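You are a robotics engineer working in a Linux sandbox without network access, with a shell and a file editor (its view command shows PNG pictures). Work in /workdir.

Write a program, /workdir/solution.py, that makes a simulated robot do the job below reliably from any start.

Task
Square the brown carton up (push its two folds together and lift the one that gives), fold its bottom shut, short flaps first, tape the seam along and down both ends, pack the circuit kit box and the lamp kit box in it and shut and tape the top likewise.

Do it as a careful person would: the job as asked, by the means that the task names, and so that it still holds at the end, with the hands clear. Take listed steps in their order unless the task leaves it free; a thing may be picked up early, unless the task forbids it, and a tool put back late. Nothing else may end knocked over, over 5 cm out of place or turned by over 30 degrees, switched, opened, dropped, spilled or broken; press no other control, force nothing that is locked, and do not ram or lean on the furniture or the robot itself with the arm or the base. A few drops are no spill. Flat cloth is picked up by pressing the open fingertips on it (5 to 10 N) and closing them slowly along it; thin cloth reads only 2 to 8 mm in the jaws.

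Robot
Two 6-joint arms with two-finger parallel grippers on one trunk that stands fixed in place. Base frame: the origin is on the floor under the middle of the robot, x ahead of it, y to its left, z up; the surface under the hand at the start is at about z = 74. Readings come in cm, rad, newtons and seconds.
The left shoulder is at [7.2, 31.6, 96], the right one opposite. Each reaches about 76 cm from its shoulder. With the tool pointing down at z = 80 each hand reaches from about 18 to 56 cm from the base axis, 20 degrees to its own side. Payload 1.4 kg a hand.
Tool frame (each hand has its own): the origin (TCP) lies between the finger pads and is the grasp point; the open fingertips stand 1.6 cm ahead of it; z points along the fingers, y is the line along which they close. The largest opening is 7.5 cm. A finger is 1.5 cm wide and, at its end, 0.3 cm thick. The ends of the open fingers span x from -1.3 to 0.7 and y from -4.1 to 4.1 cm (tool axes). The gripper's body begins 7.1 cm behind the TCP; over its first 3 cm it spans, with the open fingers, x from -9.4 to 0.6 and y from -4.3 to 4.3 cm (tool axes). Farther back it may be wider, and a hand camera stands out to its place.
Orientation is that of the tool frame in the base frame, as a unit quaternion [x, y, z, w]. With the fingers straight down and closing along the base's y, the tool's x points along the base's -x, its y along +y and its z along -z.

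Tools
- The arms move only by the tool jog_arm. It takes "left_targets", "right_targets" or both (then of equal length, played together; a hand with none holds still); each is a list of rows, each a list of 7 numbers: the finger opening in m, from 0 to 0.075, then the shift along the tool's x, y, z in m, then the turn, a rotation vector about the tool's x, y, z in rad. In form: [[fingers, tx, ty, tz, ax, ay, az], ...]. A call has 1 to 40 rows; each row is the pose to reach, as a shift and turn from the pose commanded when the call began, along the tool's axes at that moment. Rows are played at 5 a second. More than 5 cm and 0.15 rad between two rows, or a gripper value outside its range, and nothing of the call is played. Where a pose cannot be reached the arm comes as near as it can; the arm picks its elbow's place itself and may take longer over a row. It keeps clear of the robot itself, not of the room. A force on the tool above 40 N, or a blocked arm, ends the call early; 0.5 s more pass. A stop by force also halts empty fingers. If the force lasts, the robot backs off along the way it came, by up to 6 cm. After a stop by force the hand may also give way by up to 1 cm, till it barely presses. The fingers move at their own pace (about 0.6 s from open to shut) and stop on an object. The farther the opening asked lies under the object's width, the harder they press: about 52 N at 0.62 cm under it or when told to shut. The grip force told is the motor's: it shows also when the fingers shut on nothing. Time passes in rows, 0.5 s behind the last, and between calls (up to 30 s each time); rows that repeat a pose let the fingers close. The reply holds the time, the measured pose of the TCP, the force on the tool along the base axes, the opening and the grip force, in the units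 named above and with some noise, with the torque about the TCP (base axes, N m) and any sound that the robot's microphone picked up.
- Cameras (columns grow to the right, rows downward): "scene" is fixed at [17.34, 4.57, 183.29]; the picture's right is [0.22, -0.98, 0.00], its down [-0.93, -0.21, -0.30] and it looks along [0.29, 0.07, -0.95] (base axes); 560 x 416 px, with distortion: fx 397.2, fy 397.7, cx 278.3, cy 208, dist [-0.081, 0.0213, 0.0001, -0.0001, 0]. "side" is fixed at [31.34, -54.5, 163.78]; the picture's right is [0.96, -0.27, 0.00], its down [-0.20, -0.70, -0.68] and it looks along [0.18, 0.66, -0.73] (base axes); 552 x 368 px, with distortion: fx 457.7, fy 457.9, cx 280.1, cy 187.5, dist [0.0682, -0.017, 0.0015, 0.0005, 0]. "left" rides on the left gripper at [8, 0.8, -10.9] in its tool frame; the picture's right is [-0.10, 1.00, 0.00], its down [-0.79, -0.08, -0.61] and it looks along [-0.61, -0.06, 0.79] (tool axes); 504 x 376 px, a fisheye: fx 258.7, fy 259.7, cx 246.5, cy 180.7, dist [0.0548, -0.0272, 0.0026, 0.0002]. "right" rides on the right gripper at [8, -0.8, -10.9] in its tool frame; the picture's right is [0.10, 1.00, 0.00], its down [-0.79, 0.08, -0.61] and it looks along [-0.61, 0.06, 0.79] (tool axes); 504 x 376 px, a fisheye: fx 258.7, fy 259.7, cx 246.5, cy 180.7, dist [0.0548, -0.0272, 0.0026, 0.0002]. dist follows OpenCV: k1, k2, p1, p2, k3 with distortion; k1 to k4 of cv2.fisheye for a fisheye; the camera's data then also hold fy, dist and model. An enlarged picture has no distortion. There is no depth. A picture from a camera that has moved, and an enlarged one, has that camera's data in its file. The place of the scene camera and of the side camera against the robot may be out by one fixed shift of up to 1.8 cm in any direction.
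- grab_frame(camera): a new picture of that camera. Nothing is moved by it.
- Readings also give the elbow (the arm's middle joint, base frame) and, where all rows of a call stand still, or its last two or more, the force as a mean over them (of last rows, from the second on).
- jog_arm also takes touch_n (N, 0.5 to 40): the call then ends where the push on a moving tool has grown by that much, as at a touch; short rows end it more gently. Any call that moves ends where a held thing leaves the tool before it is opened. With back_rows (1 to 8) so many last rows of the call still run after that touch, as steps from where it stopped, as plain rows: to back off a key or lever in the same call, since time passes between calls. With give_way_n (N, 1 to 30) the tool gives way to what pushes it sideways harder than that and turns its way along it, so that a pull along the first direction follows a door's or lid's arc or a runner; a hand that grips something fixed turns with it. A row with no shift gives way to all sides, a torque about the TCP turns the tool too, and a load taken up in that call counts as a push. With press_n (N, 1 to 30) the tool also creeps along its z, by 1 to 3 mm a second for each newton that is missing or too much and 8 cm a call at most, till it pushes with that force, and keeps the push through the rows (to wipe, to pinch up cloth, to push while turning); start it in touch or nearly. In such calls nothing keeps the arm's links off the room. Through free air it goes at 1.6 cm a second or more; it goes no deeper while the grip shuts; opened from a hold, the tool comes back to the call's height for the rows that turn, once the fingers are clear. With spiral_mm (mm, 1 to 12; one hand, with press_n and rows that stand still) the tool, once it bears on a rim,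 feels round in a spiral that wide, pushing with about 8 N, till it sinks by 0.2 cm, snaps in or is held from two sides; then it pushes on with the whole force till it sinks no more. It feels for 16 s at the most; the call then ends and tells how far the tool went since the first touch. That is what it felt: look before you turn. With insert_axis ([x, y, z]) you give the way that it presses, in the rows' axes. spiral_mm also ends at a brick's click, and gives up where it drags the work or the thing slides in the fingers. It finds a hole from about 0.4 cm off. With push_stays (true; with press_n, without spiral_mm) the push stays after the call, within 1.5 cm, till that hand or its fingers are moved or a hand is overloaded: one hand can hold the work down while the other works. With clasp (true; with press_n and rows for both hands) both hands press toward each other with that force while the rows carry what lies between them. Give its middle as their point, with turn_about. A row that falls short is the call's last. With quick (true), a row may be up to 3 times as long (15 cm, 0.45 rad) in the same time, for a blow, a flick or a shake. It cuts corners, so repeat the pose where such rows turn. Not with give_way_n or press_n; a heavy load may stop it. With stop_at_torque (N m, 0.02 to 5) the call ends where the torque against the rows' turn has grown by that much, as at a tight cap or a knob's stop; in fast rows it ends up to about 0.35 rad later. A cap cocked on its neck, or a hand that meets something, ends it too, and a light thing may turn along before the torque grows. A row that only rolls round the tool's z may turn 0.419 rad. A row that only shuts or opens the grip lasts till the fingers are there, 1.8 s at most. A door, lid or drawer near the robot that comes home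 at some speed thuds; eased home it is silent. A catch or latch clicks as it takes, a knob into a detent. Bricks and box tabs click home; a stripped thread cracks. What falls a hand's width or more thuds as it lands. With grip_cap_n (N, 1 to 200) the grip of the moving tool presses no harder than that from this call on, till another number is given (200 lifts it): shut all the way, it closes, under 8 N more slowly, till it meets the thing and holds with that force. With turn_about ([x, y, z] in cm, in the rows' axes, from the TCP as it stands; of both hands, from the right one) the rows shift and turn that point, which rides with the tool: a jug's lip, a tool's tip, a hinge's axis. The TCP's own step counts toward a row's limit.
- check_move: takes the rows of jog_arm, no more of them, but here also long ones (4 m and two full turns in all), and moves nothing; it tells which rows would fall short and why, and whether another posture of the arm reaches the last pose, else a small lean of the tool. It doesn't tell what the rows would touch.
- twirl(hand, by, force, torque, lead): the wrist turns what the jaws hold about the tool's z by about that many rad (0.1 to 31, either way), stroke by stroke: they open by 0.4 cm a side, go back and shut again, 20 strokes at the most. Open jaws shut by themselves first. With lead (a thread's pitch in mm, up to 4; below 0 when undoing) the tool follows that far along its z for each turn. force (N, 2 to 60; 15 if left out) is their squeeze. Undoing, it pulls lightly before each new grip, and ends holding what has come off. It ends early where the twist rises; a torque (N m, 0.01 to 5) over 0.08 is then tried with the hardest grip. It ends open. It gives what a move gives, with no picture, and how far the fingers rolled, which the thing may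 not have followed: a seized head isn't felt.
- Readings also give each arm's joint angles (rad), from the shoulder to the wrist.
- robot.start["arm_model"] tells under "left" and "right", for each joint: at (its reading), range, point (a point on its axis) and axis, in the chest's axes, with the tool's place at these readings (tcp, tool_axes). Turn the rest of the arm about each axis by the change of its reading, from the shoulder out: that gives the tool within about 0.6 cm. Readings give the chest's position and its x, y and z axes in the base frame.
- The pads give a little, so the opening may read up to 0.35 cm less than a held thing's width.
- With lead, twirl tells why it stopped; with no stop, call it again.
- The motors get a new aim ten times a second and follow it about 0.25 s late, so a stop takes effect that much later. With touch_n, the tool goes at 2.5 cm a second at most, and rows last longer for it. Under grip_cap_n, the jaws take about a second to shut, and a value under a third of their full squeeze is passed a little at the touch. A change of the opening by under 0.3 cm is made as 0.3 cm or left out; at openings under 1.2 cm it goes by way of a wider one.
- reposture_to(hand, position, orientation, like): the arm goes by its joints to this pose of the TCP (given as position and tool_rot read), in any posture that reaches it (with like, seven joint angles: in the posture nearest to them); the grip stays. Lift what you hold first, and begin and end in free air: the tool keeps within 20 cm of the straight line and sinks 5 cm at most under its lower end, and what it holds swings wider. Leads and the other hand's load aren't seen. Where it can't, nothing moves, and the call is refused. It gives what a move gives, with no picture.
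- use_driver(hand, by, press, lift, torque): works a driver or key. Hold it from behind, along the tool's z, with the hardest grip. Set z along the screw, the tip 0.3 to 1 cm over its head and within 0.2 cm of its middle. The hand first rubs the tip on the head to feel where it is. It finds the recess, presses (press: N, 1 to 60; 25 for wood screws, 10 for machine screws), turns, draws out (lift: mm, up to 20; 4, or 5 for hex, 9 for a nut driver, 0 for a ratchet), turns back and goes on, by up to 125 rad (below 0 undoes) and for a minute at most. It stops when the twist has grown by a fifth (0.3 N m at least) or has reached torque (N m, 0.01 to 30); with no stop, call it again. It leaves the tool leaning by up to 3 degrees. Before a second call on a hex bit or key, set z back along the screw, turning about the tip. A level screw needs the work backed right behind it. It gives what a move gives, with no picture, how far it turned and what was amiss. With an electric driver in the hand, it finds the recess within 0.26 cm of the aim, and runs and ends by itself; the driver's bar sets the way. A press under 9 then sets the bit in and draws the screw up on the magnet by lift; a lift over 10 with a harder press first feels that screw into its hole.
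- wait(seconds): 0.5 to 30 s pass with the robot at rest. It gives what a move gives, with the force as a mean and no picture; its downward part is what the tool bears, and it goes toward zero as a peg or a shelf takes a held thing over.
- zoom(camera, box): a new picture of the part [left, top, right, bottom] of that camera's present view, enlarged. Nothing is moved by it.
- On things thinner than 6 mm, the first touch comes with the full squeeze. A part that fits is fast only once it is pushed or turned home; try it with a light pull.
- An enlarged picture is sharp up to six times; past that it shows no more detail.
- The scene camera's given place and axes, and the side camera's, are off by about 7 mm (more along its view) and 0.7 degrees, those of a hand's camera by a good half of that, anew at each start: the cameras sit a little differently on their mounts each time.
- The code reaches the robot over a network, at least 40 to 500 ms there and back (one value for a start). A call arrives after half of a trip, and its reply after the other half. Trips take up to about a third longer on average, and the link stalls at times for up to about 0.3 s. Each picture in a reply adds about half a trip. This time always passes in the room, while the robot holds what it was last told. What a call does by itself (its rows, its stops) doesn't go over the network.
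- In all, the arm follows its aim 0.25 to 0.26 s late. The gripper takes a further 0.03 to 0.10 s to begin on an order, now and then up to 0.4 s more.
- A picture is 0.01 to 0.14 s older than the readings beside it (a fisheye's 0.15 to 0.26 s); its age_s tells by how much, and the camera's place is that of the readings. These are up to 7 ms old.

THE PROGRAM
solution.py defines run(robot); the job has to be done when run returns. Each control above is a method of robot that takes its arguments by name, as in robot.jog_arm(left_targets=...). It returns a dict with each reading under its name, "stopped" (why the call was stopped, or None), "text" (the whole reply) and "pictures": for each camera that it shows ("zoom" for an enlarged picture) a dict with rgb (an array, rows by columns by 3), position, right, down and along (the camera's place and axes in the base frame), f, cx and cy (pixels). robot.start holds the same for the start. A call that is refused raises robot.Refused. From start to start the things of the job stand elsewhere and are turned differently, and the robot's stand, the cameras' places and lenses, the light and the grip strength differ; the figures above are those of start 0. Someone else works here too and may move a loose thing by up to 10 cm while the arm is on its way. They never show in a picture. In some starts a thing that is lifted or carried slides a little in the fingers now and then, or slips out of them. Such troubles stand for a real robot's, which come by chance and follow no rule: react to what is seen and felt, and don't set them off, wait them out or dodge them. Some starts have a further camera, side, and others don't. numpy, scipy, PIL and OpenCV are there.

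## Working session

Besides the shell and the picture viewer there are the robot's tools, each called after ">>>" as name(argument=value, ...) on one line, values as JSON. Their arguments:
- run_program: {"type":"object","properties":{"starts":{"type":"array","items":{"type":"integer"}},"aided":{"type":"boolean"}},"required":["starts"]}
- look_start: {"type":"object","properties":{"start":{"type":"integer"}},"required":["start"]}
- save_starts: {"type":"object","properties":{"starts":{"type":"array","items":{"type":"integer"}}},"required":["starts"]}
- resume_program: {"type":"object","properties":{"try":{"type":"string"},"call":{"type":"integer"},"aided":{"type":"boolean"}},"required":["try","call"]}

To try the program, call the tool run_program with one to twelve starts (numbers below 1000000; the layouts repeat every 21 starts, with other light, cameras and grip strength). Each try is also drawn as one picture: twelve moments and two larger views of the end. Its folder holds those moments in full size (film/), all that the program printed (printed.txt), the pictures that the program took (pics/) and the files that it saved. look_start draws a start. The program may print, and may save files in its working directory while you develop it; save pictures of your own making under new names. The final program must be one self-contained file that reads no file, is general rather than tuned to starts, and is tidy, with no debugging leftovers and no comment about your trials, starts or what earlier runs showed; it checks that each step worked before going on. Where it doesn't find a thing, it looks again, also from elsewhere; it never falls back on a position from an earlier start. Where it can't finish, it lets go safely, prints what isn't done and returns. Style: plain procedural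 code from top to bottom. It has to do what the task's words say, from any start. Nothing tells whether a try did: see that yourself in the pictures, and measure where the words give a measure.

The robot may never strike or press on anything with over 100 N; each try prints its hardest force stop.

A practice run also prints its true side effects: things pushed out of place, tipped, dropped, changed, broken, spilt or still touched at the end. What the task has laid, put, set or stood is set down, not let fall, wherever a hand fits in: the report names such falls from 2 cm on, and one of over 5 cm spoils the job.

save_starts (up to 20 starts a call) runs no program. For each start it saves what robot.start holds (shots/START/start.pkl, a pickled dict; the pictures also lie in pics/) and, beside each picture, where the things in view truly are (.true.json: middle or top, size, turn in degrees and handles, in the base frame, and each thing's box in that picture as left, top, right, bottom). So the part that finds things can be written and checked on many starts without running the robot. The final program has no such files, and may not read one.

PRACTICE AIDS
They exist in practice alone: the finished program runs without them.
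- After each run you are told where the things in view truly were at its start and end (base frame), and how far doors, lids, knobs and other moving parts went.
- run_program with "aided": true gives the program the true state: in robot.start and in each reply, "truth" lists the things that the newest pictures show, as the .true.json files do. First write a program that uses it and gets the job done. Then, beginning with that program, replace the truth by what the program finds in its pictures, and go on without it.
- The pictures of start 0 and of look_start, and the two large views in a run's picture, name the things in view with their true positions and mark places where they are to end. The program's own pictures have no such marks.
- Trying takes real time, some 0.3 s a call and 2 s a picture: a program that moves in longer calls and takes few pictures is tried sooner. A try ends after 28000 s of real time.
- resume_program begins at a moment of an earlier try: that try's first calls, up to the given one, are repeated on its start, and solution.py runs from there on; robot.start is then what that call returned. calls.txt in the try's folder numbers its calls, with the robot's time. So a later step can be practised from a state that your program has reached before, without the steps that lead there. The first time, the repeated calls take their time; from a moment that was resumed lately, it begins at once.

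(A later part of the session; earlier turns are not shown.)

```bash
cd /workdir && cat src/kin.py src/motion.py
```

```text
import contextlib
import itertools
import re

import cv2
import numpy as np
from scipy.optimize import minimize
from scipy.spatial.transform import Rotation


# All lengths are in cm. Poses are 4 x 4 matrices in the base frame.
HANDS = ("left", "right")
UP = np.array([0.0, 0.0, 1.0])
TABLE = 74.0
BASE = {"left": np.array([6.0, 30.0, 96.0]), "right": np.array([6.0, -30.0, 96.0])}
WRIST = np.array([-4.4, 0.0, -16.63])
TOOL0 = np.array([[0.0, 0, 1], [0, 1, 0], [-1, 0, 0]])
LOW = np.array([-2.57, -1.53, 0.33, -1.53, -1.53, -2.05])
HIGH = np.array([2.57, 2.05, 3.045, 1.53, 1.53, 2.05])
STIFF = np.array([250.0, 350.0, 350.0, 17.0, 15.0, 15.0])
FLEX = np.radians([0.0, 0.04, 0.035, 0.3, 0.2, 2.5])


# ---------------------------------------------------------------- geometry

def unit(v):
    return np.asarray(v, float) / np.linalg.norm(v)


def cross(a, b):
    return np.array([a[1] * b[2] - a[2] * b[1], a[2] * b[0] - a[0] * b[2], a[0] * b[1] - a[1] * b[0]])


def spin(axis, rad):
    c, s = np.cos(rad), np.sin(rad)
    return np.array([[[1, 0, 0], [0, c, -s], [0, s, c]], [[c, 0, s], [0, 1, 0], [-s, 0, c]], [[c, -s, 0], [s, c, 0], [0, 0, 1]]]["xyz".index(axis)])


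def rot(axis, deg):
    return spin(axis, np.radians(deg))


def frame(p, R=np.eye(3)):
    T = np.eye(4)
    T[:3, :3], T[:3, 3] = R, p
    return T


def twist(v):
    """The pose of a shift and a rotation vector."""
    return frame(v[:3], cv2.Rodrigues(np.array(v[3:6], float))[0])


def turn_of(R):
    return Rotation.from_matrix(R[:3, :3]).as_rotvec()


def at(T, p):
    return np.asarray(p, float) @ T[:3, :3].T + T[:3, 3]


def inv(T):
    return frame(-T[:3, 3] @ T[:3, :3], T[:3, :3].T)


def blend(A, B, s):
    R = A[:3, :3] @ cv2.Rodrigues(s * turn_of(inv(A) @ B))[0]
    return frame(A[:3, 3] + s * (B[:3, 3] - A[:3, 3]), R)


def apart(A, B):
    cosine = (np.trace(A[:3, :3].T @ B[:3, :3]) - 1) / 2
    return np.linalg.norm(A[:3, 3] - B[:3, 3]), np.arccos(np.clip(cosine, -1, 1))


def tool(heading, down, roll=0.0):
    """Fingers along a compass heading and pitched down; at roll 0 the jaws are level and the camera is underneath."""
    return rot("z", heading) @ rot("y", down) @ rot("x", roll) @ TOOL0


def tip(point, R, spot=(-0.3, 0.0, 1.6)):
    """The tool pose that puts a spot of the tool (the fingertips if none is named) at a point."""
    return frame(np.asarray(point, float) - R @ spot, R)


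# ---------------------------------------------------------------- arm model

def chain(hand, q):
    """Points on the six joint axes, the axes and the tool pose, for joint angles q."""
    R1 = spin("z", q[0])
    R2 = R1 @ spin("y", q[1])
    R3 = R2 @ spin("y", q[2] - np.pi / 2)
    R4 = R3 @ spin("y", q[3])
    R5 = R4 @ spin("z", q[4])
    R = R5 @ spin("x", q[5]) @ TOOL0
    shoulder = BASE[hand] + 2 * R1[:, 0]
    elbow = shoulder + 26.4 * R2[:, 2]
    cuff = elbow + R3 @ [24.5, 0, 6]
    wrist = cuff + 7.4 * R4[:, 0]
    points = np.array([BASE[hand], shoulder, elbow, cuff, wrist, wrist])
    axes = np.array([UP, R1[:, 1], R1[:, 1], R1[:, 1], R4[:, 2], R5[:, 0]])
    return points, axes, frame(wrist - R @ WRIST, R)


def joints(hand, T):
    """Joint angles for a tool pose, and the reach to spare."""
    w = at(T, WRIST) - BASE[hand]
    a1 = np.arctan2(w[1], w[0])
    M = spin("z", -a1) @ T[:3, :3] @ TOOL0.T
    a5 = np.arcsin(np.clip(M[1, 0], -1, 1))
    pitch = np.arctan2(-M[2, 0], M[0, 0])
    a6 = np.arctan2(-M[1, 2], M[1, 1])
    r = np.hypot(w[0], w[1]) - 2.0 - 7.4 * np.cos(pitch)
    h = w[2] + 7.4 * np.sin(pitch)
    d = np.hypot(r, h)
    upper, fore = 26.4, np.hypot(24.5, 6.0)
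    bend = np.arccos(np.clip((d * d - upper * upper - fore * fore) / (2 * upper * fore), -1, 1))
    a2 = np.arctan2(r, h) - np.arctan2(fore * np.sin(bend), upper + fore * np.cos(bend))
    a3 = bend + np.arctan2(6.0, 24.5)
    a4 = (pitch - (a2 + a3 - np.pi / 2) + np.pi) % (2 * np.pi) - np.pi
    return np.array([a1, a2, a3, a4, a5, a6]), upper + fore - d


def torques(points, axes, force, point):
    """Joint torques (N m) of a force (N) at a point."""
    return np.einsum("ij,ij->i", axes, np.cross(point - points, force)) / 100


def droop(hand, q):
    """How far the arm's own weight bends each joint behind its reading."""
    P, A, T = chain(hand, q)
    masses = [((P[1] + P[2]) / 2, 1.2), ((P[2] + P[3]) / 2, 1.0), ((P[3] + P[4]) / 2, 0.45), (P[4] + 3 * A[5], 0.4), (at(T, [-4, 0, -9]), 0.7)]
    return FLEX * sum(torques(P, A, -9.8 * kg * UP, p) * (np.arange(6) <= link + 1) for link, (p, kg) in enumerate(masses))


ARM = {hand: {"zero": np.zeros(6), "stand": np.eye(4), "mount": np.eye(4), "load": (0.0, np.zeros(3))} for hand in HANDS}


def true_pose(hand, q):
    """Where the tool is when the joints read q."""
    return ARM[hand]["stand"] @ chain(hand, q + ARM[hand]["zero"] + droop(hand, q))[2]


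def reading_for(hand, T):
    """What the joints read when the tool is at T, and the reach to spare."""
    q, spare = joints(hand, inv(ARM[hand]["stand"]) @ T)
    q = q - ARM[hand]["zero"]
    return q - droop(hand, q), spare


def margin(hand, T):
    """Room to the nearest joint limit in degrees; a centimetre of spare reach counts as 5."""
    q, spare = joints(hand, inv(ARM[hand]["stand"]) @ T)
    q = q - ARM[hand]["zero"]
    return min(np.degrees(min((q - LOW).min(), (HIGH - q).min())), 5 * spare)


def swing(hand, A, B, n=8):
    """Poses from A to B with the joints turning evenly."""
    a, b = reading_for(hand, A)[0], reading_for(hand, B)[0]
    return [true_pose(hand, a + s * (b - a)) for s in np.linspace(0, 1, n + 1)[1:-1]] + [B]


def aside(hand, T, deg):
    """A pose swung about the arm's first joint."""
    return frame(BASE[hand], rot("z", deg)) @ frame(-BASE[hand]) @ T


def balls(hand, T, gap):
    """The hand, its camera and the forearm as rows of x, y, z and radius."""
    finger = [(-0.3, 1.0, 0.6), (-0.6, -0.5, 0.8), (-0.3, -2.5, 0.9), (-2.2, -2.5, 0.9), (-0.5, -5, 1.1), (-3, -5, 1.1),
              (-5, -5.5, 1.1), (-8.3, -7.3, 1.1), (-4.4, -7.3, 1.1), (-0.5, -7.3, 1.1)]
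    side = 0.8 if hand == "left" else -0.8
    B = [[x, s * (gap / 2 + r - 0.4), z, r] for s in (-1, 1) for x, z, r in finger]
    B += [[x, y, -8.8, 1.5] for x in (-8, -4.4, -0.8) for y in (-2.9, 0, 2.9)]
    B += [[-4.4, 0, z, 3.2] for z in (-12, -16, -19.5)]
    B = np.array(B + [[2, side, -11.3, 0.7], [5, side, -11.3, 0.7], [8.6, side, -11.4, 1.7]])
    B[:, :3] = at(T, B[:, :3])
    P, A, _ = chain(hand, joints(hand, T)[0])
    arm = [[*(P[4] + 6 * A[4]), 3.5], [*P[3], 4.0]] + [[*(P[3] + s * (P[2] - P[3])), 3.8] for s in (0.25, 0.5, 0.75, 1)]
    return np.vstack([B, arm])


def gap_to(B, box, half):
    """Distance from each ball to a box with that pose and those half sizes."""
    q = np.abs(at(inv(box), B[:, :3])) - half
    return np.linalg.norm(np.maximum(q, 0), axis=1) + np.minimum(q.max(1), 0) - B[:, 3]


def hand_gap(left, right, left_gap=0.0, right_gap=0.0):
    A, B = balls("left", left, left_gap), balls("right", right, right_gap)
    return (np.linalg.norm(A[:, None, :3] - B[None, :, :3], axis=2) - A[:, None, 3] - B[None, :, 3]).min()


BEAM = (frame([3, 0, 85]), np.array([13.5, 44, 4.5]))


def from_beam(hand, T):
    return gap_to(balls(hand, T, 5), *BEAM).min()


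def clear(hand, T, gap, boxes=()):
    """Room between a hand and the table, its own upper arm, the robot's beam and the given boxes."""
    B = balls(hand, T, gap)
    behind = (B[:, :3] - T[:3, 3]) @ T[:3, 2] < -4
    shoulder, elbow = chain(hand, joints(hand, T)[0])[0][1:3]
    bone, rel = unit(elbow - shoulder), B[:35, :3] - shoulder
    own = np.linalg.norm(rel - np.outer(np.clip(rel @ bone, 0, 26), bone), axis=1) - B[:35, 3] - 4
    return min([(B[behind, 2] - B[behind, 3] - TABLE).min(), own.min()] + [gap_to(B, *box).min() for box in [BEAM, *boxes]])


def ease(hand, poses, gap=0.0, boxes=(), least=-np.inf):
    """How easily a hand takes some poses, up to 12: its joints' margin, with each centimetre of room counted as 5.
    The count is given up once it falls under the least that matters."""
    worst = 12.0
    for T in poses:
        worst = min(worst, margin(hand, T)) if worst > least else worst
    for T in poses:
        worst = min(worst, 5 * clear(hand, T, gap, boxes)) if worst > least else worst
    return worst


def choose(options, score):
    """The best of some (cost, option) pairs, by score(option, least) less the cost, and its score."""
    best = (-np.inf, None, -np.inf)
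    for cost, option in sorted(options, key=lambda pair: pair[0]):
        if 12 - cost <= best[0]:
            break
        value = score(option, best[0] + cost)
        if value - cost > best[0]:
            best = (value - cost, option, value)
    return best[1:]


# ---------------------------------------------------------------- moving

STATE = {}
NO_PUSH = (np.zeros(3), np.array([0.0, 0.0, 1.6]))


class Stuck(Exception):
    """A step could not be done."""


class Dropped(Stuck):
    """A thing has left the hand that carried it."""


def note(reply):
    """Keep the readings of a reply."""
    STATE["heard"] = STATE.get("heard", "") + str(reply.get("heard") or "")
    for hand, arm in ARM.items():
        if hand + "_position" in reply:
            arm["read"] = frame(reply[hand + "_position"], Rotation.from_quat(reply[hand + "_tool_rot"]).as_matrix())
            arm["q"] = joints(hand, arm["read"])[0]
            arm["pose"] = true_pose(hand, arm["q"])
            arm["force"] = np.array(reply[hand + "_force"])
            arm["gap"] = reply[hand + "_finger_gap"]
            arm["posture"] = list(reply[hand + "_joint angles"])
    return reply


def call(name, **arguments):
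    return note(getattr(STATE["robot"], name)(**arguments))


def adopt(hand, sent):
    """Take a pose, as the controller reads it, for the commanded one."""
    ARM[hand].update(sent=sent, aim=true_pose(hand, joints(hand, sent)[0]), trim=np.zeros(6), lead=np.zeros(6), push=NO_PUSH)


def resync(hand):
    """Give the controller the last pose again as an absolute one, so that what it was told is known exactly."""
    arm = ARM[hand]
    print("resync", hand, f1(miss(hand))) #D
    arm["lost"] = True
    with contextlib.suppress(STATE["robot"].Refused):
        call("reposture_to", hand=hand, position=arm["sent"][:3, 3].tolist(), like=arm["posture"],
             orientation=Rotation.from_matrix(arm["sent"][:3, :3]).as_quat().tolist())
        arm["lost"] = False
    if arm["lost"]: print("!! resync refused") #D


def lead(hand, T, force, spot):
    """How far each soft joint has to be told beyond its place to bear its load and to exert a force with a spot of the tool;
    never so far that the controller takes the arm for blocked."""
    P, A, _ = chain(hand, joints(hand, T)[0])
    weight, centre = ARM[hand]["load"]
    bend = (torques(P, A, force, at(T, spot)) + torques(P, A, weight * UP, at(T, centre))) / STIFF
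    return bend / max(1, np.abs(bend).max() / 0.305)


def lag(hand):
    """How far each joint is from where the aim needs it, leaving out the direction in which the tool pushes."""
    arm = ARM[hand]
    force, spot = arm["push"]
    along = force / max(np.linalg.norm(force), 1e-9)
    short = along * (along @ (at(arm["pose"], spot) - at(arm["aim"], spot)))
    return reading_for(hand, frame(short) @ arm["aim"])[0] - arm["q"]


def move(left=None, right=None, step=3.0, turn=0.12, hold=0, fresh=False, learn=(), **options):
    """Move one hand or both through waypoints; tell why the move was stopped, if it was.

    A waypoint is a pose, (pose, opening), (pose, opening, force) or (pose, opening, force, spot of the tool that exerts
    it); an opening of None stays as it is. The hands reach their n-th waypoints together, slowly where one comes close
    to the robot's beam. The hands named in learn add their present lag to a trim of their joints, which lasts until a
    move is fresh.
    """
    ways = {hand: way if isinstance(way, list) else [way] for hand, way in zip(HANDS, (left, right)) if way is not None}
    count = max(map(len, ways.values()))
    knots = {}
    for hand, way in ways.items():
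        arm = ARM[hand]
        trim = np.clip(arm["trim"] + lag(hand), -0.2, 0.2) if hand in learn else arm["trim"]
        knots[hand] = [{key: arm[key] for key in ("aim", "grip", "lead", "trim")}]
        for i, point in enumerate(way + way[-1:] * (count - len(way))):
            point = point if isinstance(point, tuple) else (point,)
            pose, grip, force, spot = point + (None, *NO_PUSH)[len(point) - 1:]
            knots[hand].append({"aim": pose, "grip": knots[hand][-1]["grip"] if grip is None else grip, "push": (force, spot),
                                "lead": lead(hand, pose, force, spot), "trim": trim * (1 - fresh * (i + 1) / count)})
    path = {hand: [] for hand in knots}
    for i in range(count):
        parts = 1
        for hand, k in knots.items():
            a, b = k[i:i + 2]
            far, angle = apart(a["aim"], b["aim"])
            more = np.abs(a["lead"] + a["trim"] - b["lead"] - b["trim"]) @ [50, 50, 40, 25, 18, 5]
            safe = max(0.5, 1.2 * min(from_beam(hand, blend(a["aim"], b["aim"], s)) for s in (0, 0.5, 1)) - 1)
            parts = max(parts, int(np.ceil(max((far + more / 3) / step, (angle + more / 25) / turn, (far + 6 * angle) / safe))))
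        for hand, k in knots.items():
            for s in np.arange(1, parts + 1) / parts:
                row = {key: k[i][key] + s * (k[i + 1][key] - k[i][key]) for key in ("grip", "lead", "trim")}
                row.update(aim=blend(k[i]["aim"], k[i + 1]["aim"], s), push=k[i + 1]["push"])
                row["sent"] = chain(hand, np.clip(reading_for(hand, row["aim"])[0] + row["lead"] + row["trim"], LOW, HIGH))[2]
                path[hand].append(row)
    for rows in path.values():
        rows += rows[-1:] * hold
    return play(path, options)


def check_loads(stopped):
    for hand, arm in ARM.items():
        if arm.get("held") and (arm["gap"] < 1 or f"({hand} hand): the held thing left" in stopped):
            name = arm["held"]["name"]
            arm.update(held=None, load=(0.0, np.zeros(3)))
            raise Dropped(f"the {name} slipped out of the fingers")


def short_rows(path):
    """The same path, with more rows wherever a step is too long for the controller."""
    fine, last = {hand: [] for hand in path}, {hand: ARM[hand] for hand in path}
    for rows in (dict(zip(path, rows)) for rows in zip(*path.values())):
        parts = 1 + int(np.max([np.divide(apart(last[hand]["sent"], row["sent"]), (4.9, 0.148)) for hand, row in rows.items()]))
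        for hand, row in rows.items():
            fine[hand] += [{**row, "sent": blend(last[hand]["sent"], row["sent"], s / parts)} for s in range(1, parts + 1)]
        last = rows
    return fine


def play(path, options):
    """Send the rows of a path, in as many calls as it takes. A hand that cannot reach a row stays at the one before.
    A stretched arm reckons its own friction as a great force, so its first stop by force is not believed."""
    goals, patient = {hand: rows[-1]["aim"] for hand, rows in path.items()}, True
    while any(path.values()):
        path = short_rows(path)
        done, targets = min(40, *map(len, path.values())), {}
        for hand, rows in path.items():
            steps = [(row["grip"], inv(ARM[hand]["sent"]) @ row["sent"]) for row in rows[:done]]
            targets[hand + "_targets"] = [[float(np.clip(grip, 0, 7.5)) / 100, *(D[:3, 3] / 100).tolist(), *turn_of(D).tolist()] for grip, D in steps]
        reply = call("jog_arm", **targets, **options)
        stopped = reply["stopped"] or ""
        short = dict(re.findall(r"(left|right) hand out of reach.*?row (\d+)", reply["text"]))
        done = min([done, *map(int, re.findall(r"row (\d+)", stopped)[:1] or short.values())])
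        for hand in short: print(f"[{S['n']}] SHORT", hand, done, "of", len(path[hand]), re.search(hand + " hand out of reach.*", reply["text"]).group(0)[55:200]) #D
        for hand, rows in path.items():
            arm = ARM[hand]
            if stopped:
                adopt(hand, arm["read"])
            elif hand in short:
                arm.update(rows[done - 2] if done > 1 else {})
                rows[done:] = [{**{key: arm[key] for key in row}, "grip": row["grip"]} for row in rows[done:]]
            else:
                arm.update(rows[done - 1])
            arm["grip"] = rows[done - 1]["grip"]
            if stopped or short:
                resync(hand)
        check_loads(stopped)
        if patient and any(f"({hand} hand): the force on the tool" in stopped and ARM[hand]["q"][2] < 0.65 for hand in path):
            patient, done = False, done - 1
        elif stopped and "held thing left" not in stopped:
            return stopped
        path = {hand: rows[done:] for hand, rows in path.items()}
    return "out of reach" if any(np.dot(apart(ARM[hand]["aim"], goal), [1, 6]) > 1.5 for hand, goal in goals.items()) else None


def miss(hand):
    """How far the tool is from its aim."""
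    return ARM[hand]["pose"][:3, 3] - ARM[hand]["aim"][:3, 3]


def settle(*hands, rounds=3, within=0.15):
    """Trim the joints until the tools are at their aims."""
    for _ in range(rounds):
        ways = {}
        for hand in hands:
            arm = ARM[hand]
            if np.dot(apart(arm["pose"], true_pose(hand, arm["q"] + lag(hand))), [1, 6]) > within:
                ways[hand] = (arm["aim"], None, *arm["push"])
        if not ways or move(**ways, step=1.0, hold=1, learn=hands):
            break


def shifted(hand, by):
    return frame(by) @ ARM[hand]["aim"]
```

```bash
cd /workdir && cat src/dev.py; cat lg.sh ev.sh mk.sh s1.py; ls runs | tail -30; du -sh runs; df -h /workdir | tail -1
```

```text
import time, pickle, builtins, os
np.set_printoptions(precision=2, suppress=True, linewidth=150)
LOG = open("log.txt", "a"); DRY = bool(os.environ.get("DRY"))
def print(*a): builtins.print(*a, file=LOG, flush=True)
PICS = False; S = STATE; KEPT = ("ARM", "MOUNT", "TINT", "PLACE", "SHAPES")
def f1(v, n=1): return ",".join(f"{x:.{n}f}" for x in v)
def seen(r):
    if "truth" in r:
        S.setdefault("truth", {}).update({t["name"]: t for t in r["truth"]})
        if r.get("pictures"): S["seen"] = {t["name"] for t in r["truth"]}
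_begin, _call, _play, _find, _calibrate, _look = begin, call, play, find, calibrate, look
def begin(robot):
    if RESUME:
        import base64
        st = pickle.loads(base64.b64decode(RESUME))
        for k in KEPT: globals()[k].update(st.pop(k))
        for k in list(PLACE):
            if k not in st["placed"]: del PLACE[k]
        S.update(st, robot=robot)
        if not DRY: note(robot.start)
    else: S.update(n=0); _begin(robot)
    seen(robot.start); watch(robot.start)
def watch(r):
    if DRY: return
    for t in r.get("truth", []):
        n = t["name"].replace("red ", "")
        if n not in ("tape gun", "circuit kit box", "lamp kit box", "brown carton"): continue
        c = np.array(t["centre"]); h = next((h for h in HANDS if (ARM[h].get("held") or {}).get("name") == n), None)
        if h: c = at(inv(ARM[h]["pose"]), mine(c))
        old = S.setdefault("watch", {}).get(n); key = h or "-"
        if old and old[0] == key:
            d = np.linalg.norm(c - old[1])
            if d < (1.3 if h else 1.0): continue
            if n == "brown carton" and abs(c[2] - old[1][2]) > 3 and S.get("step") not in (1, 2, 5): print(f"[{S['n']}] ** carton tipped")
            if h or n != "brown carton" or min(np.linalg.norm(ARM[k]["pose"][:3, 3] - c) for k in HANDS) > 28 and d > 2:
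                if n not in S.get("packed", []) or h: print(f"[{S['n']}] ** {n} {'slid in hand' if h else 'moved'} {f1(c - old[1])} tilt {t.get('tilt')}")
        S["watch"][n] = (key, c)
def record():
    with open("states.pkl", "ab") as f: pickle.dump({**{k: v for k, v in S.items() if k != "robot"}, **{k: globals()[k] for k in KEPT}, "placed": list(PLACE)}, f)
def call(name, **kw):
    record(); S["n"] += 1
    r = _call(name, **kw); seen(r); watch(r)
    for h in HANDS:
        if h + "_ft_torque" in r: ARM[h]["torque"] = np.array(r[h + "_ft_torque"])
    if r.get("heard") and "rip" not in str(r["heard"]): print(f"[{S['n']}] heard", r["heard"])
    if r.get("stopped") and "as was asked" not in r["stopped"]: print(f"[{S['n']}] STOP", r["stopped"][:150])
    return r
def play(path, options):
    for h, rows in path.items():
        m = min(margin(h, r["aim"]) for r in rows); c = min(clear(h, r["aim"], r["grip"], [b for n in PLACE if n not in ("carton", S.get("busy")) for b in boxes_of(n)]) for r in rows)
        if m < 1 or c < 0.3: print(f"!! [{S['n']}] {h} margin {m:.1f} clear {c:.1f}", np.degrees(reading_for(h, min((r["aim"] for r in rows), key=lambda T: margin(h, T)))[0]).round())
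    n = len(next(iter(path.values())))
    g = min(hand_gap(a["sent"], b["sent"], a["grip"], b["grip"]) for a, b in zip(*(path.get(h, [ARM[h]] * n) for h in HANDS)))
    if g < 3.1: print(f"!! [{S['n']}] hands {g:.1f}")
    return _play(path, options)
def find(name, hands=HANDS):
    if DRY: return placed(*PLACE[name])
    n = S["n"]; old = PLACE.get(name); T = _find(name, hands)
    if S["n"] - n > 1 and old is not None: print(f"[{S['n']}] find {name} took {S['n'] - n} calls", f1(old), "->", f1(PLACE[name]))
    return T
_locate = locate
def locate(p, s, g, *a): return np.array(g, float) if DRY else _locate(p, s, g, *a)
def look(*a, **k): return None if DRY else _look(*a, **k)
def calibrate():
    if DRY:
        L = pickle.load(open("/workdir/layouts.pkl", "rb"))[int(os.environ["DRY"]) % 21]; PLACE.update(L["places"]); S["room"] = L["room"]; park(*HANDS); return
    _calibrate(); print(f"[{S['n']}] calibrated", *(f1(np.degrees(ARM[h]["zero"])) for h in HANDS), *map(f1, PLACE.values()))
    if "brown carton back wall" in S.get("truth", {}):
        b = S["truth"]["brown carton back wall"]; y = np.degrees(np.arctan2(b["axis"][1], b["axis"][0])) + 90
        S["G"] = placed(*PLACE["carton"]) @ frame([7.5, 0, 0], rot("z", .55)) @ inv(placed(*b["centre"][:2], y))
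def mine(p): return at(S.get("G", np.eye(4)), p)
def show(tag="", hands=HANDS):
    out = f"[{S['n']}] {tag} "
    for h in hands:
        h = {"l": "left", "r": "right"}.get(h, h); a = ARM[h]
        out += f"{h[0].upper()} {f1(a['pose'][:3,3])} e{f1(miss(h))}/{np.degrees(apart(a['pose'],a['aim'])[1]):.0f} F{f1(a['force'],0)} g{a['gap']:.1f} "
    print(out)
def parts(tag=""):
    T = S.get("truth", {})
    if "brown carton" not in T: return
    g = lambda n: f"{T['brown carton ' + n]['now']:.0f}" if 'brown carton ' + n in S.get("seen", T) else "-"
    c = T["brown carton"]
    print(f"[{S['n']}] {tag}", f"c {f1(cframe()[0])} y{c['yaw']:.0f} t{c['tilt']}", "wall", g("right wall"), g("left wall"),
          *(e[0] + "(lrfb) " + " ".join(g(f"{s} {e} flap") for s in ("left", "right", "front", "back")) for e in ("bottom", "top")))
def cframe():
    a, b = S["truth"]["brown carton"], S["truth"]["brown carton back wall"]
    return mine((np.array(a["centre"]) + b["centre"]) / 2), a["yaw"]
def snap(tag="", P=None, rad=24):
    if DRY: return
    if PICS: look("scene", bounds("carton")[0][:3, 3] if P is None else P, rad)
    parts(tag)
def gun_true(W):
    g = S["truth"]["red tape gun"]; c, h = (at(inv(W), mine(p)) for p in (g["centre"], g["handles"][0]))
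    d = h - c; l = np.degrees(np.arctan2(d[0], d[2])) - 9.8; G = gun_at(np.eye(4), 0, 0, l)
    r = c - at(G, [-14.15, 5.2, 0]); r[1] = c[1] - d[1] * 14.15 / 9.3
    m = inv(deck()) @ ARM["right"]["pose"] @ inv(STATE["grasp"])
    return f"roller true {f1(r)} l{l:.0f} read {f1(m[:3,3])} l{np.degrees(np.arctan2(-m[0,0],-m[2,0])):.0f}"
def glook(tag, cam=None, s=-11, rad=10):
    if DRY: return
    W = deck()
    if PICS: look("scene", at(W, [0, 0, 3]), 26)
    if "red tape gun" not in S.get("truth", {}): print(f"[{S['n']}] {tag} {f1(roller(W))}", S["heard"][S.get("told", 0):]); S["told"] = len(S["heard"]); return
    if cam and PICS: look2(cam, at(W, [s, 0, -2]), rad)
    c, y = cframe(); V = placed(*c[:2], y, S["top"]); V = V if V[:3, 0] @ W[:3, 0] > 0 else V @ frame([0, 0, 0], rot("z", 180))
    print(f"[{S['n']}] {tag} {gun_true(V)} F{f1(ARM['right']['force'] @ W[:3, :3], 0)} dc{f1(at(inv(W), c)[:2])} z{c[2]:.1f} y{y:.0f}", S["heard"][S.get("told", 0):]); S["told"] = len(S["heard"])
def look2(cam, P, rad):
    if DRY: return
    w = SIDE0 or S["robot"].start.get("pictures", {}).get("side")
    if not w: return
    m = project({"eye": given_pose(w), "lens": lens(w)}, P); h = w["f"] * rad / np.linalg.norm(np.subtract(P, w["position"]))
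    try: call("zoom", camera="side", box=[int(v) for v in np.clip(np.r_[m - h, m + h], 0, [552, 368] * 2)])
    except S["robot"].Refused: pass
#!/bin/bash
# compact log: lg.sh run [from-regex] [to-regex]
f=runs/$1/log.txt
grep -vE "^\[[0-9]+\] +c |^\[[0-9]+\] (up|high|over|land|press|top|edge|corner|down|tilt|ready|held|B[0-9]+|start|A down|in|short) |  track|^[0-9]+ (near|touch|squeeze|lift|45|62|78|88|left|112|135|turn) " $f | cut -c1-${W:-150}
#!/bin/bash
# events of a batch: ev.sh 093
for d in $(ls -d runs/$1_start* | sort -t t -k3 -n); do echo "== ${d##*/} $(grep -c . $d/log.txt)"; grep -E "\*\*|!!|STOP|Stopped|heard|find .* took|SHORT|resync|DROP|far flap|line up" $d/log.txt | grep -v "heard snap" | cut -c1-${W:-130} | head -${N:-8}; done
#!/bin/bash
python3 - "$@" <<'P'
import sys,pickle,base64,os,numpy as np
a=sys.argv[1:]; res=None
if len(a)>1:
    with open(a[1]+'/states.pkl','rb') as f:
        while True:
            try: st=pickle.load(f)
            except EOFError: break
            if st['n']==int(a[2]): res=base64.b64encode(pickle.dumps(st)).decode()
    assert res
src=''.join(open('src/'+f).read() for f in open('src/ORDER').read().split())+open(a[0]).read()
st=a[1].split('start')[-1] if len(a)>1 else None
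side=pickle.load(open(f'shots/{st}/start.pkl','rb'))['pictures'].get('side') if st and os.path.exists(f'shots/{st}') else None
src+=f'\nSIDE0={side and {k:np.array(v).tolist() for k,v in side.items() if k!="rgb"}!r}'
src+=f'\nRESUME={res!r}\n_run=run\ndef run(robot):\n    try: _run(robot)\n    finally: record()\n'
compile(src,'solution.py','exec'); open('solution.py','w').write(src)
P
st=${2##*start}; [ -z "$NODRY" ] && timeout 300 python3 dry.py ${st:-${ST:-2}} 2>&1 | tail -${DN:-25}
true
import os
_src=''.join(open('/workdir/src/'+f).read() for f in open('/workdir/src/ORDER').read().split()); os.chdir('/tmp'); exec(_src)
import builtins; print=builtins.print
def states(d):
    out={}
    with open('/workdir/'+d+'/states.pkl','rb') as f:
        while True:
            try: st=pickle.load(f); out[st['n']]=st
            except EOFError: return out
def rechroma(pics):
    for p in pics:
        logs=np.log(cv2.GaussianBlur(p["rgb"].astype(np.float32), (0, 0), 1.0) + 4); p['chroma']=logs[..., ::2] - logs[..., 1:2]
def overlay(pics,parts,out='/workdir/v/a.jpg',cols=4,w=400):
    ims=[]
    for p in pics:
        im=np.clip(p['rgb'][...,::-1]*1.3,0,255).astype(np.uint8).copy()
        for c,f in parts:
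            i,n,o,_=outline(p,c,f,10); xy=project(p,dots(f))[i]
            for a,b,d in zip(xy,n,o): cv2.line(im,tuple(a.astype(int)),tuple((a+b*d*4).astype(int)),(255,0,0),2); cv2.circle(im,tuple(a.astype(int)),2,(255,255,255),-1)
        ims.append(cv2.resize(im,(w,w*3//4),interpolation=cv2.INTER_AREA))
    ims+= [ims[0]*0]*(-len(ims)%cols)
    cv2.imwrite(out,np.vstack([np.hstack(ims[i:i+cols]) for i in range(0,len(ims),cols)]))
def true_places(truth):
    c=truth['brown carton']; y=np.radians(c['yaw']); g=truth['red tape gun']
    return np.array([[c['centre'][0]+7.5*np.cos(y),c['centre'][1]+7.5*np.sin(y),c['yaw']]]+[(*truth[n]['centre'][:2],truth[n]['yaw']) for n in ('circuit kit box','lamp kit box')]+[[*at(placed(*g['centre'][:2],g['yaw']),[14.15,-5.2,0])[:2],g['yaw']]])
import json,glob
def restore(d,n):
    st=dict(states(d)[n])
    for k in KEPT: globals()[k].update(st.pop(k))
    S.update(st)
def pic(path):
    path='/workdir/'+path; shot=json.load(open(path[:-4]+'.json')); shot['rgb']=cv2.imread(path)[...,::-1].copy(); cam=path[:-4].split('_')[-1]
    global call; old=call; call=lambda name,**k:{'pictures':{cam:shot}}
    try: return _look('scene' if cam=='zoom' else cam)
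    finally: call=old
def pics_of(d):
    L=[int(l.split()[0]) for l in open('/workdir/'+d+'/calls.txt') if 'grab_frame' in l or 'zoom' in l]
    fs=[f[9:] for f in sorted(glob.glob(f'/workdir/{d}/pics/*.png'),key=lambda f:int(f.split('/')[-1].split('_')[0])) if not f.split('/')[-1].startswith('000')]
    return dict(zip(L[::-1],fs[::-1]))
101_start2
102_start2
103_start42
103_start43
103_start44
103_start45
103_start46
103_start47
103_start48
103_start49
103_start50
103_start51
103_start52
103_start53
104_start42
105_start18
106_start43
106_start45
106_start50
107_start52
107_start53
107_start54
107_start55
107_start56
107_start57
107_start58
107_start59
107_start60
107_start61
107_start62
12G	runs
/dev/vda        252G   14G   68G  18% /
```

```bash
cd /workdir && cat src/pack.py; cat runs/107_start54/log.txt; tail -8 runs/107_start54/printed.txt; ls runs/107_start54/pics | head -40
```

```text
# ---------------------------------------------------------------- moving the standing carton

def clasp(W, s, height, roll, out=0.0, force=0.0):
    """Both hands' fingertips on the long walls: at a small roll they hold the carton fast, at a large one it can swing."""
    return {hand: (W @ tip([s, k * (7.7 + out), height], tool(-125 * k, 30, roll * k)), 0, force * (0.07 * UP - k * W[:3, 1])) for hand, k in SIGN.items()}


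def together(*stations):
    return {hand: [station[hand] for station in stations] for hand in HANDS}


def close_in(*spot):
    travel(**{hand: way[:2] for hand, way in clasp(*spot, 4).items()})
    move(**clasp(*spot, 1), hold=1, learn=HANDS)
    settle(*HANDS, rounds=1, within=0.3)
    move(**together(clasp(*spot), clasp(*spot, 0, 12)), step=0.6, hold=2)


def back_out(*spot):
    move(**together(clasp(*spot), clasp(*spot, 3)), step=0.6)
    move(**{hand: raised(hand, way[0], 6) for hand, way in clasp(*spot, 7).items()}, fresh=True)


def turn_over():
    """Lift the carton between two fingertips under its middle, so that it swings over, and lay it on its bottom."""
    W = placed(*PLACE["carton"])
    close_in(W, -2.2, 9.6, 62)
    for s, height in ((-1.5, 12), (-1.5, 15), (-3, 18.5), (-11, 18.5), (-7, 15.5), (-3.5, 13), (-1, 10.5), (0, 8.8)):
        move(**clasp(W, s, height, 62, 0, 12), step=0.6, hold=1)
        if S.get("truth") and not DRY: b = S["truth"]["brown carton back wall"]; print(S["n"], "turn", f1(at(inv(W), cframe()[0])), f1(b["axis"], 2), *(f1(at(inv(W) @ ARM[h]["pose"], [-.3, 0, 1.6])) for h in HANDS)) #D
    move(**clasp(W, 0, 8.4, 62, 0, 12), step=0.6)
    back_out(W, 0, 8.4, 62)
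    set_carton(10.7, 0, 0, 0)


def line_up():
    """Slide the carton back to a good place for taping, if it has drifted from there."""
    now = gun_pitch()[1]
    if now > 3.5:
        return
    place, best = taping_place()
    A, B = placed(*PLACE["carton"]), placed(*place)
    spot, reach = choose([(cost, (0, STATE["top"] - depth, 35)) for cost, depth in ((0, 4), (4, 2.5))],
                         lambda spot, _: min(ease(hand, [clasp(W, *spot, 4)[hand][0] for W in (A, B)], 0, obstacles("carton")) for hand in HANDS))
    print("line up", f1(PLACE["carton"]), "margin", round(now), round(reach)) #D
    if best > now + 2 and reach > 0:
        close_in(A, *spot)
        for s in np.linspace(0, 1, 3 + int(np.dot(apart(A, B), [1, 15]) / 4))[1:]:
            move(**clasp(blend(A, B, s), *spot, 0, 12), step=0.6, hold=1)
        settle(*HANDS, rounds=2)
        back_out(B, *spot)
        PLACE["carton"] = place
        park(*HANDS)
        see_flaps(90, (90, 90), (46, 46))


def on_flap(W, side, pitch, h=3.5):
    """The right hand astride an upright long flap."""
    return W @ tip([4, 7.55 * side, h], tool(180, pitch))


def slide(place):
    """Pinch an upright long flap and slide the carton to a place."""
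    A, B = deck(), deck(place)
    if sum(apart(A, B)) < 0.1:
        return
    grips = [(abs(pitch - 60) / 15, (side, pitch)) for side in (-1, 1) for pitch in (45, 60, 75)]
    grip, easy = choose(grips, lambda g, least: ease("right", [on_flap(W, *g, h) for W in (A, B) for h in (3.5, 9)], 4, [], least))
    print("slide", grip, "margin", round(easy)) #D
    travel(right=(on_flap(A, *grip, 10), 4.5))
    move(right=on_flap(A, *grip), step=1.5, hold=1, learn=["right"])
    move(right=(on_flap(A, *grip), 0), hold=3)
    move(right=[on_flap(blend(A, B, s), *grip, 3.8) for s in np.linspace(0, 1, 7)[1:]], step=2, turn=0.08, hold=1)
    settle("right", rounds=2)
    move(right=[on_flap(B, *grip), (on_flap(B, *grip), 3)], hold=2)
    move(right=on_flap(B, *grip, 10), step=1.5)
    PLACE["carton"] = np.array(place, float)
    park("right")


# ---------------------------------------------------------------- packing

PITCHES = (88, 78, 68)


def in_carton(C, hand, pitch, across, height, tilt=0.0):
    """A hand that reaches into the open carton with its whole length inside the flaps."""
    k = SIGN[hand]
    return C @ frame([-k * (0.45 + 0.16 * (90 - pitch)), across, height + 4.3], rot("x", tilt) @ tool(90 + 90 * k, pitch))


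def way_in(C, hand, pitch, side):
    """From over the flaps down to the floor of the carton, on one side of it."""
    lower = ((0.5, 12, 10), (0.5, 7, 3), (1.5, 3, 5), (3.6, 0.6, 10)) if side > 0 else ((-1, 12, 5), (-2.6, 8, -4), (-2.8, 4, -7), (-2.8, 0.5, -7))
    return [in_carton(C, hand, pitch, *way) for way in ((2, 19.7, 24), *lower)]


def packing_ease(C, hand, pitch, least=-np.inf):
    return ease(hand, [way_in(C, hand, pitch, side)[i] for i, side in ((0, 1), (1, -1), (2, -1))], 5, [], least)


def packing_grasp(name, place, hands, least=-np.inf):
    """The best hand, pitch and grasp for taking a box from a place into the carton, and its ease."""
    A, others = placed(*place), obstacles(name)

    def grasp(pitch, flip):
        return kit_grasp(flip, pitch, 0.16 * (90 - pitch) - 0.5)

    def score(option, worst):
        hand, pitch, flip = option
        return min(hands[hand, pitch], ease(hand, [frame(z * UP) @ A @ grasp(pitch, flip) for z in (0, 5)], 7.5, others, max(worst, least)))

    (hand, pitch, flip), easy = choose([((90 - pitch) / 20, (hand, pitch, flip)) for hand, pitch in hands for flip in (0, 180)], score)
    return hand, pitch, grasp(pitch, flip), easy


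def seen_inside(name, hand, pitch):
    """Look into the carton from afar and from a hand over it; gives the points at the height of a packed box's top,
    in the carton's frame, where that box's colour is seen."""
    C, (colour,) = placed(*PLACE["carton"]), SHAPES[name]
    grid = np.mgrid[-11:11:0.5, -7.5:7.5:0.5, 6.9:7].transpose(1, 2, 3, 0)[:, :, 0]
    pictures = [look_at("carton")]
    travel(**{hand: (way_in(C, hand, pitch, 1)[0], 0)})
    pictures.append(look(hand))
    park(hand)
    if DRY: return np.zeros((300, 2)) #D
    for p in pictures: found = grid[sample(p, colour, at(C, grid)) > 0.3][:, :2]; print("  inside", name, len(found), f1(np.percentile(found, [3, 97], axis=0).T.ravel()) if len(found) else "") #D
    return grid[np.max([sample(picture, colour, at(C, grid)) for picture in pictures], axis=0) > 0.3][:, :2]


def carry_over(hand, goal):
    """Lift a box and bring it over the flaps, coming in from the side at their height; tell whether it got there."""
    start, held = ARM[hand]["aim"], ARM[hand]["held"]
    high, others = raised(hand, start, 20), obstacles(held["name"])
    side = np.sign(joints(hand, start)[0][0] - joints(hand, goal)[0][0])

    def route(deg):
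        beside = aside(hand, goal, side * deg)
        return [raised(hand, start, 8), high] + swing(hand, high, beside, 8) + swing(hand, beside, goal, 5)

    def score(deg, _):
        return 8 * min(1.5, *(min(distance(at(T @ inv(held["grasp"]), dots(KIT)), others), clear(hand, T, 5, others)) for T in route(deg)[1:-3]))

    deg, easy = choose([(deg / 30, deg) for deg in (10, 20, 30, 40, 50)], score)
    print("carry", deg, "margin", round(easy)) #D
    return not move(**{hand: route(deg)}, step=2.5, turn=0.09, hold=1, fresh=True)


def put_in(hand, pitch, side):
    """Set the box that a hand holds down in the carton; if it meets something there, put it back on the table."""
    if not carry_over(hand, frame(UP) @ way_in(placed(*PLACE["carton"]), hand, pitch, side)[0]):
        put_back(hand)
        park(hand)
        return
    track()
    way = way_in(placed(*PLACE["carton"]), hand, pitch, side)
    for i, T in enumerate(way):
        stopped = move(**{hand: T}, step=1, turn=0.05, hold=1, learn=[hand])
        show("in" if i else "over", [hand]); snap() #D
        if stopped or miss(hand)[2] > 1.3:
            move(**{hand: way[:i][::-1] + [frame(UP) @ way[0]]}, step=1, turn=0.05, fresh=True)
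            move(**{hand: swing(hand, ARM[hand]["aim"], aside(hand, ARM[hand]["aim"], -35 * SIGN[hand]))})
            put_back(hand)
            break
    else:
        move(**{hand: frame(-0.5 * UP) @ way[-1]}, step=0.5, hold=1, learn=[hand])
        ARM[hand].update(load=(0.0, np.zeros(3)), held=None)
        STATE.update(busy=None, width=0) #D
        move(**{hand: (ARM[hand]["aim"], 6.2)}, hold=3)
        show("let go", [hand]); snap() #D
        move(**{hand: [way[-1] @ frame([0, 0, -5]), (way[1], 3), (way[0], 0)]}, step=1.5, fresh=True, grip_cap_n=200)
    park(hand)


def pack():
    side, tried = 1, 0
    slide(packing_place(tried))
    for _ in range(14):
        left = [name for name in KITS if name not in STATE["packed"]]
        if not left:
            return
        see_flaps(0, (0, 0))
        C = placed(*PLACE["carton"])
        hands = {(hand, pitch): packing_ease(C, hand, pitch) for hand in HANDS for pitch in PITCHES}
        hands = {key: easy for key, easy in hands.items() if easy > min(3, max(hands.values()) - 1)}
        for name in left:
            find(name)
        left.sort(key=lambda name: -packing_grasp(name, PLACE[name], hands)[3])
        name, enough = left[0], min(8, max(hands.values()))
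        hand, pitch, grasp, easy = packing_grasp(name, PLACE[name], hands)
        print("pack", name, hand, pitch, "margin", round(easy), [(h[0], p, round(e)) for (h, p), e in hands.items()]) #D
        if easy < min(2, enough - 1):
            if not any(shift_kit(name, lambda name, spot: max(0, enough - packing_grasp(name, spot, hands)[3]), 5 - 5 * tried) for name in left):
                tried += 1
                slide(packing_place(tried))
        elif take_kit(hand, name, grasp):
            try:
                put_in(hand, pitch, side)
            except Dropped:
                after_drop(hand)
            see_flaps(0, (0, 0))
            inside = seen_inside(name, hand, pitch)
            if len(inside) > 100:
                side = -1 if np.median(inside[:, 1]) >= 0 else 1
                STATE["packed"].append(name)
                del PLACE[name]
    raise Stuck("the kit boxes could not be packed")


def standing_room(place, others):
    """How well the standing carton fits on the table at a place, and past the other things on its way there."""
    feet = [rim(blend(placed(*PLACE["carton"], 2), placed(*place, 2), s), 11.2, 7.7) for s in (0.35, 0.7, 1)]
    return min(2 * room(feet[-1]) + 10, 4 * distance(feet[-1], others), 4 * distance(np.vstack(feet), others) + 6)


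def folding_place(also=lambda place, least: 12):
    """Where the standing carton is best placed for its short flaps and for what else is to be done there, and how good that is."""
    others, now = obstacles("carton"), PLACE["carton"]

    def score(place, least):
        W, worst = deck(place), standing_room(place, others)
        for hand in HANDS:
            if worst > least:
                worst = min(worst, ease(hand, [on_short(W, hand, a)[0] for a in (-25, 90, 120)], 0, others, least))
        if worst > least:
            worst = min(worst, ease("right", [in_corner(W, 9, 9, 30, 7.5, 1.3)[0], in_corner(W, 6, 0, 48, 0, 0.3)[0]], 5, others, least))
        return min(worst, also(place, least)) if worst > least else worst

    options = [(4 + np.hypot(x - now[0], y - now[1]) / 10 + abs(yaw + 95) / 15, (x, y, yaw))
               for x in range(38, 53) for y in range(-22, 13, 2) for yaw in range(-125, -64, 10)]
    place, worst = choose([(0, tuple(now))] + options, score)
    print("fold at", f1(place), "margin", round(worst, 1)) #D
    return np.array(place, float), worst


def packing_place(tried):
    """At first a place where the left hand can pack; failing that, places for the right hand that leave room to fetch
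    boxes now on the left and now on the right."""
    if not tried:
        place, worst = folding_place(lambda place, least: packing_ease(placed(*place), "left", 78, least))
        if worst > 3:
            return place
    others = obstacles("carton")
    options = [(abs(y + (34, 12)[tried % 2]) / 2 + abs(x - 44) / 4 + abs(yaw + 180) / 20, (x, y, yaw))
               for x in range(38, 53, 2) for y in range(-40, -10, 2) for yaw in range(-200, -149, 10)]
    return np.array(choose(options, lambda place, least: min(standing_room(place, others), packing_ease(placed(*place), "right", 78, least)))[0], float)
==== [0] find the things
    return sample(picture, colour, np.dstack([GRID, np.full(GRID.shape[:2], TABLE + height)]))
  File "solution.py", line 541, in sample
    return cv2.remap(likeness(picture, colour), project(picture, points).astype(np.float32), None, cv2.INTER_LINEAR)
                     ~~~~~~~~^^^^^^^^^^^^^^^^^
  File "solution.py", line 532, in likeness
    x = chroma(picture) - np.float32(TINT[picture["camera"]] + GREEN)
                                     ~~~~^^^^^^^^^^^^^^^^^^^
KeyError: 'left'
000_left.json
000_left.png
000_right.json
000_right.png
000_scene.json
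000_scene.png
000_side.json
000_side.png
002_zoom.json
002_zoom.png
003_zoom.json
003_zoom.png
004_zoom.json
004_zoom.png
006_zoom.json
006_zoom.png
007_zoom.json
007_zoom.png
008_zoom.json
008_zoom.png
009_zoom.json
009_zoom.png
010_zoom.json
010_zoom.png
011_zoom.json
011_zoom.png
012_zoom.json
012_zoom.png
013_zoom.json
013_zoom.png
016_zoom.json
016_zoom.png
017_zoom.json
017_zoom.png
019_left.json
019_left.png
020_right.json
020_right.png
023_left.json
023_left.png
```

```bash
cd /workdir && W=170 ./lg.sh 107_start62; echo; W=170 ./lg.sh 107_start61
```

```text
==== [0] find the things
  locate ['orange', 'red'] 0.03,0.06,0.20 0.59
[39] calibrated -1.9,-0.3,-0.1,-1.9,3.3,-0.7 0.1,0.6,-0.1,1.2,-2.8,1.1 50.6,0.7,-99.6 60.2,29.0,-168.6 45.0,46.7,-92.1 71.6,-27.4,25.9
==== [39] square the carton up
square at 50.6,0.8,-99.6 -> 48.0,0.0,-93.0 margin 11
drag ((-14, -3, 0), (14, 3, 0)) margin 12
61 table L -18.33,-1.93,0.57 R 20.60,-2.78,-0.21 d 38.94 F -0,-1,3 2,-6,13
square at 47.8,1.3,-93.7 -> 47.8,1.3,-93.7 margin 10
shift circuit kit box left 60.5,29.1,-168.6 -> 63.0,30.0,-180.0 margin 18 h 2.5 p 55 skew 0
  locate ['purple'] 5.00,5.00,15.00 0.0
  confirm circuit kit box None None
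  locate ['purple'] 5.00,5.00,15.00 0.0
  confirm circuit kit box None None
shift circuit kit box left 60.5,29.1,-168.8 -> 63.0,30.0,-180.0 margin 18 h 2.5 p 55 skew 0
  locate ['purple'] 5.00,5.00,15.00 0.0
  confirm circuit kit box None None
  locate ['purple'] 5.00,5.00,15.00 0.0
  confirm circuit kit box None None
shift circuit kit box left 60.5,29.1,-168.7 -> 63.0,30.0,-180.0 margin 18 h 2.5 p 55 skew 0
  locate ['purple'] 5.00,5.00,15.00 0.0
  confirm circuit kit box None None
  locate ['purple'] 5.00,5.00,15.00 0.0
  confirm circuit kit box None None
shift circuit kit box left 60.5,29.0,-168.8 -> 63.0,30.0,-180.0 margin 18 h 2.5 p 55 skew 0
  locate ['purple'] 5.00,5.00,15.00 0.0
  confirm circuit kit box None None
  locate ['purple'] 5.00,5.00,15.00 0.0
  confirm circuit kit box None None
shift circuit kit box left 60.5,29.1,-168.7 -> 63.0,30.0,-180.0 margin 18 h 2.5 p 55 skew 0
  locate ['purple'] 5.00,5.00,15.00 0.0
  confirm circuit kit box None None
  locate ['purple'] 5.00,5.00,15.00 0.0
  confirm circuit kit box None None
shift circuit kit box left 60.5,29.0,-168.7 -> 63.0,30.0,-180.0 margin 18 h 2.5 p 55 skew 0
  locate ['purple'] 5.00,5.00,15.00 0.0
  confirm circuit kit box None None
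  locate ['purple'] 5.00,5.00,15.00 0.0
  confirm circuit kit box None None
Stopped: the kit boxes could not be set aside. Not done: square the carton up, stand it bottom up, fold the bottom shut, tape the bottom, pack the kit boxes, fold the top

==== [0] find the things
  locate ['card'] 0.11,0.11,0.41 0.6
  locate ['yellow'] 0.06,0.06,0.74 0.6
  locate ['card'] 0.08,0.12,0.37 0.54
  locate ['yellow'] 0.06,0.06,0.75 0.64
[39] calibrated -0.8,-0.3,-0.5,2.3,2.9,2.8 0.4,-0.0,0.5,0.4,-0.1,0.2 49.3,-8.2,-90.2 52.1,17.9,-10.7 46.0,32.4,-35.6 72.6,-33.5,25.0
==== [39] square the carton up
square at 49.3,-8.2,-90.2 -> 50.0,-6.0,-86.0 margin 10
shift circuit kit box right 52.1,17.9,-10.8 -> 36.0,-39.0,-66.7 margin 16 h 2.5 p 35 skew 20
  confirm circuit kit box -0.01,-0.01,0.13 None
[50] ** circuit kit box moved 0.6,2.1,0.0 tilt 0
[50] gripped R 45.9,19.1,78.3 e0.2,-0.0,-0.0/1 F2,5,1 g4.8 
[51] STOP stopped in row 35 (right hand): the force on the tool passed its limit at 44 N (the readings are from after the stop); the commanded pose is now the m
resync right 0.0,0.0,0.0
[52] carried R 36.0,-23.4,79.1 e0.0,0.1,0.0/0 F1,4,-1 g4.8 
[53] ** circuit kit box slid in hand 0.5,-0.0,-2.1 tilt 14
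[53] STOP stopped in row 22 (right hand): the force on the tool passed its limit at 40 N (the readings are from after the stop); the commanded pose is now the m
resync right 0.0,0.0,0.0
  locate ['purple'] 5.00,5.00,15.00 0.0
[61] find circuit kit box took 3 calls 36.0,-39.0,-66.7 -> 39.9,-27.1,-54.8
shift circuit kit box left 39.9,-27.1,-54.8 -> 66.0,21.0,-58.5 margin 16 h 2.5 p 35 skew 0
  locate ['purple'] 5.00,5.00,15.00 0.0
  confirm circuit kit box None None
  locate ['purple'] 5.00,5.00,15.00 0.0
  confirm circuit kit box None None
shift circuit kit box left 39.9,-27.1,-54.8 -> 66.0,21.0,-58.5 margin 16 h 2.5 p 35 skew 0
  locate ['purple'] 5.00,5.00,15.00 0.0
  confirm circuit kit box None None
  locate ['purple'] 5.00,5.00,15.00 0.0
  confirm circuit kit box None None
shift circuit kit box left 39.9,-27.1,-54.8 -> 66.0,21.0,-58.5 margin 16 h 2.5 p 35 skew 0
  locate ['purple'] 1.26,4.98,14.60 0.25
  confirm circuit kit box None None
  locate ['purple'] 1.26,4.98,14.60 0.25
  confirm circuit kit box None None
shift circuit kit box left 39.9,-27.1,-54.8 -> 66.0,21.0,-58.5 margin 16 h 2.5 p 35 skew 0
  locate ['purple'] 0.82,0.91,9.95 0.23
  confirm circuit kit box None None
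  locate ['purple'] 0.82,0.91,9.95 0.23
  confirm circuit kit box None None
shift circuit kit box left 39.9,-27.1,-54.8 -> 66.0,21.0,-58.5 margin 16 h 2.5 p 35 skew 0
  locate ['purple'] 0.89,0.71,10.25 0.3
  confirm circuit kit box None None
  locate ['purple'] 0.89,0.71,10.25 0.3
  confirm circuit kit box None None
Stopped: the kit boxes could not be set aside. Not done: square the carton up, stand it bottom up, fold the bottom shut, tape the bottom, pack the kit boxes, fold the top
```

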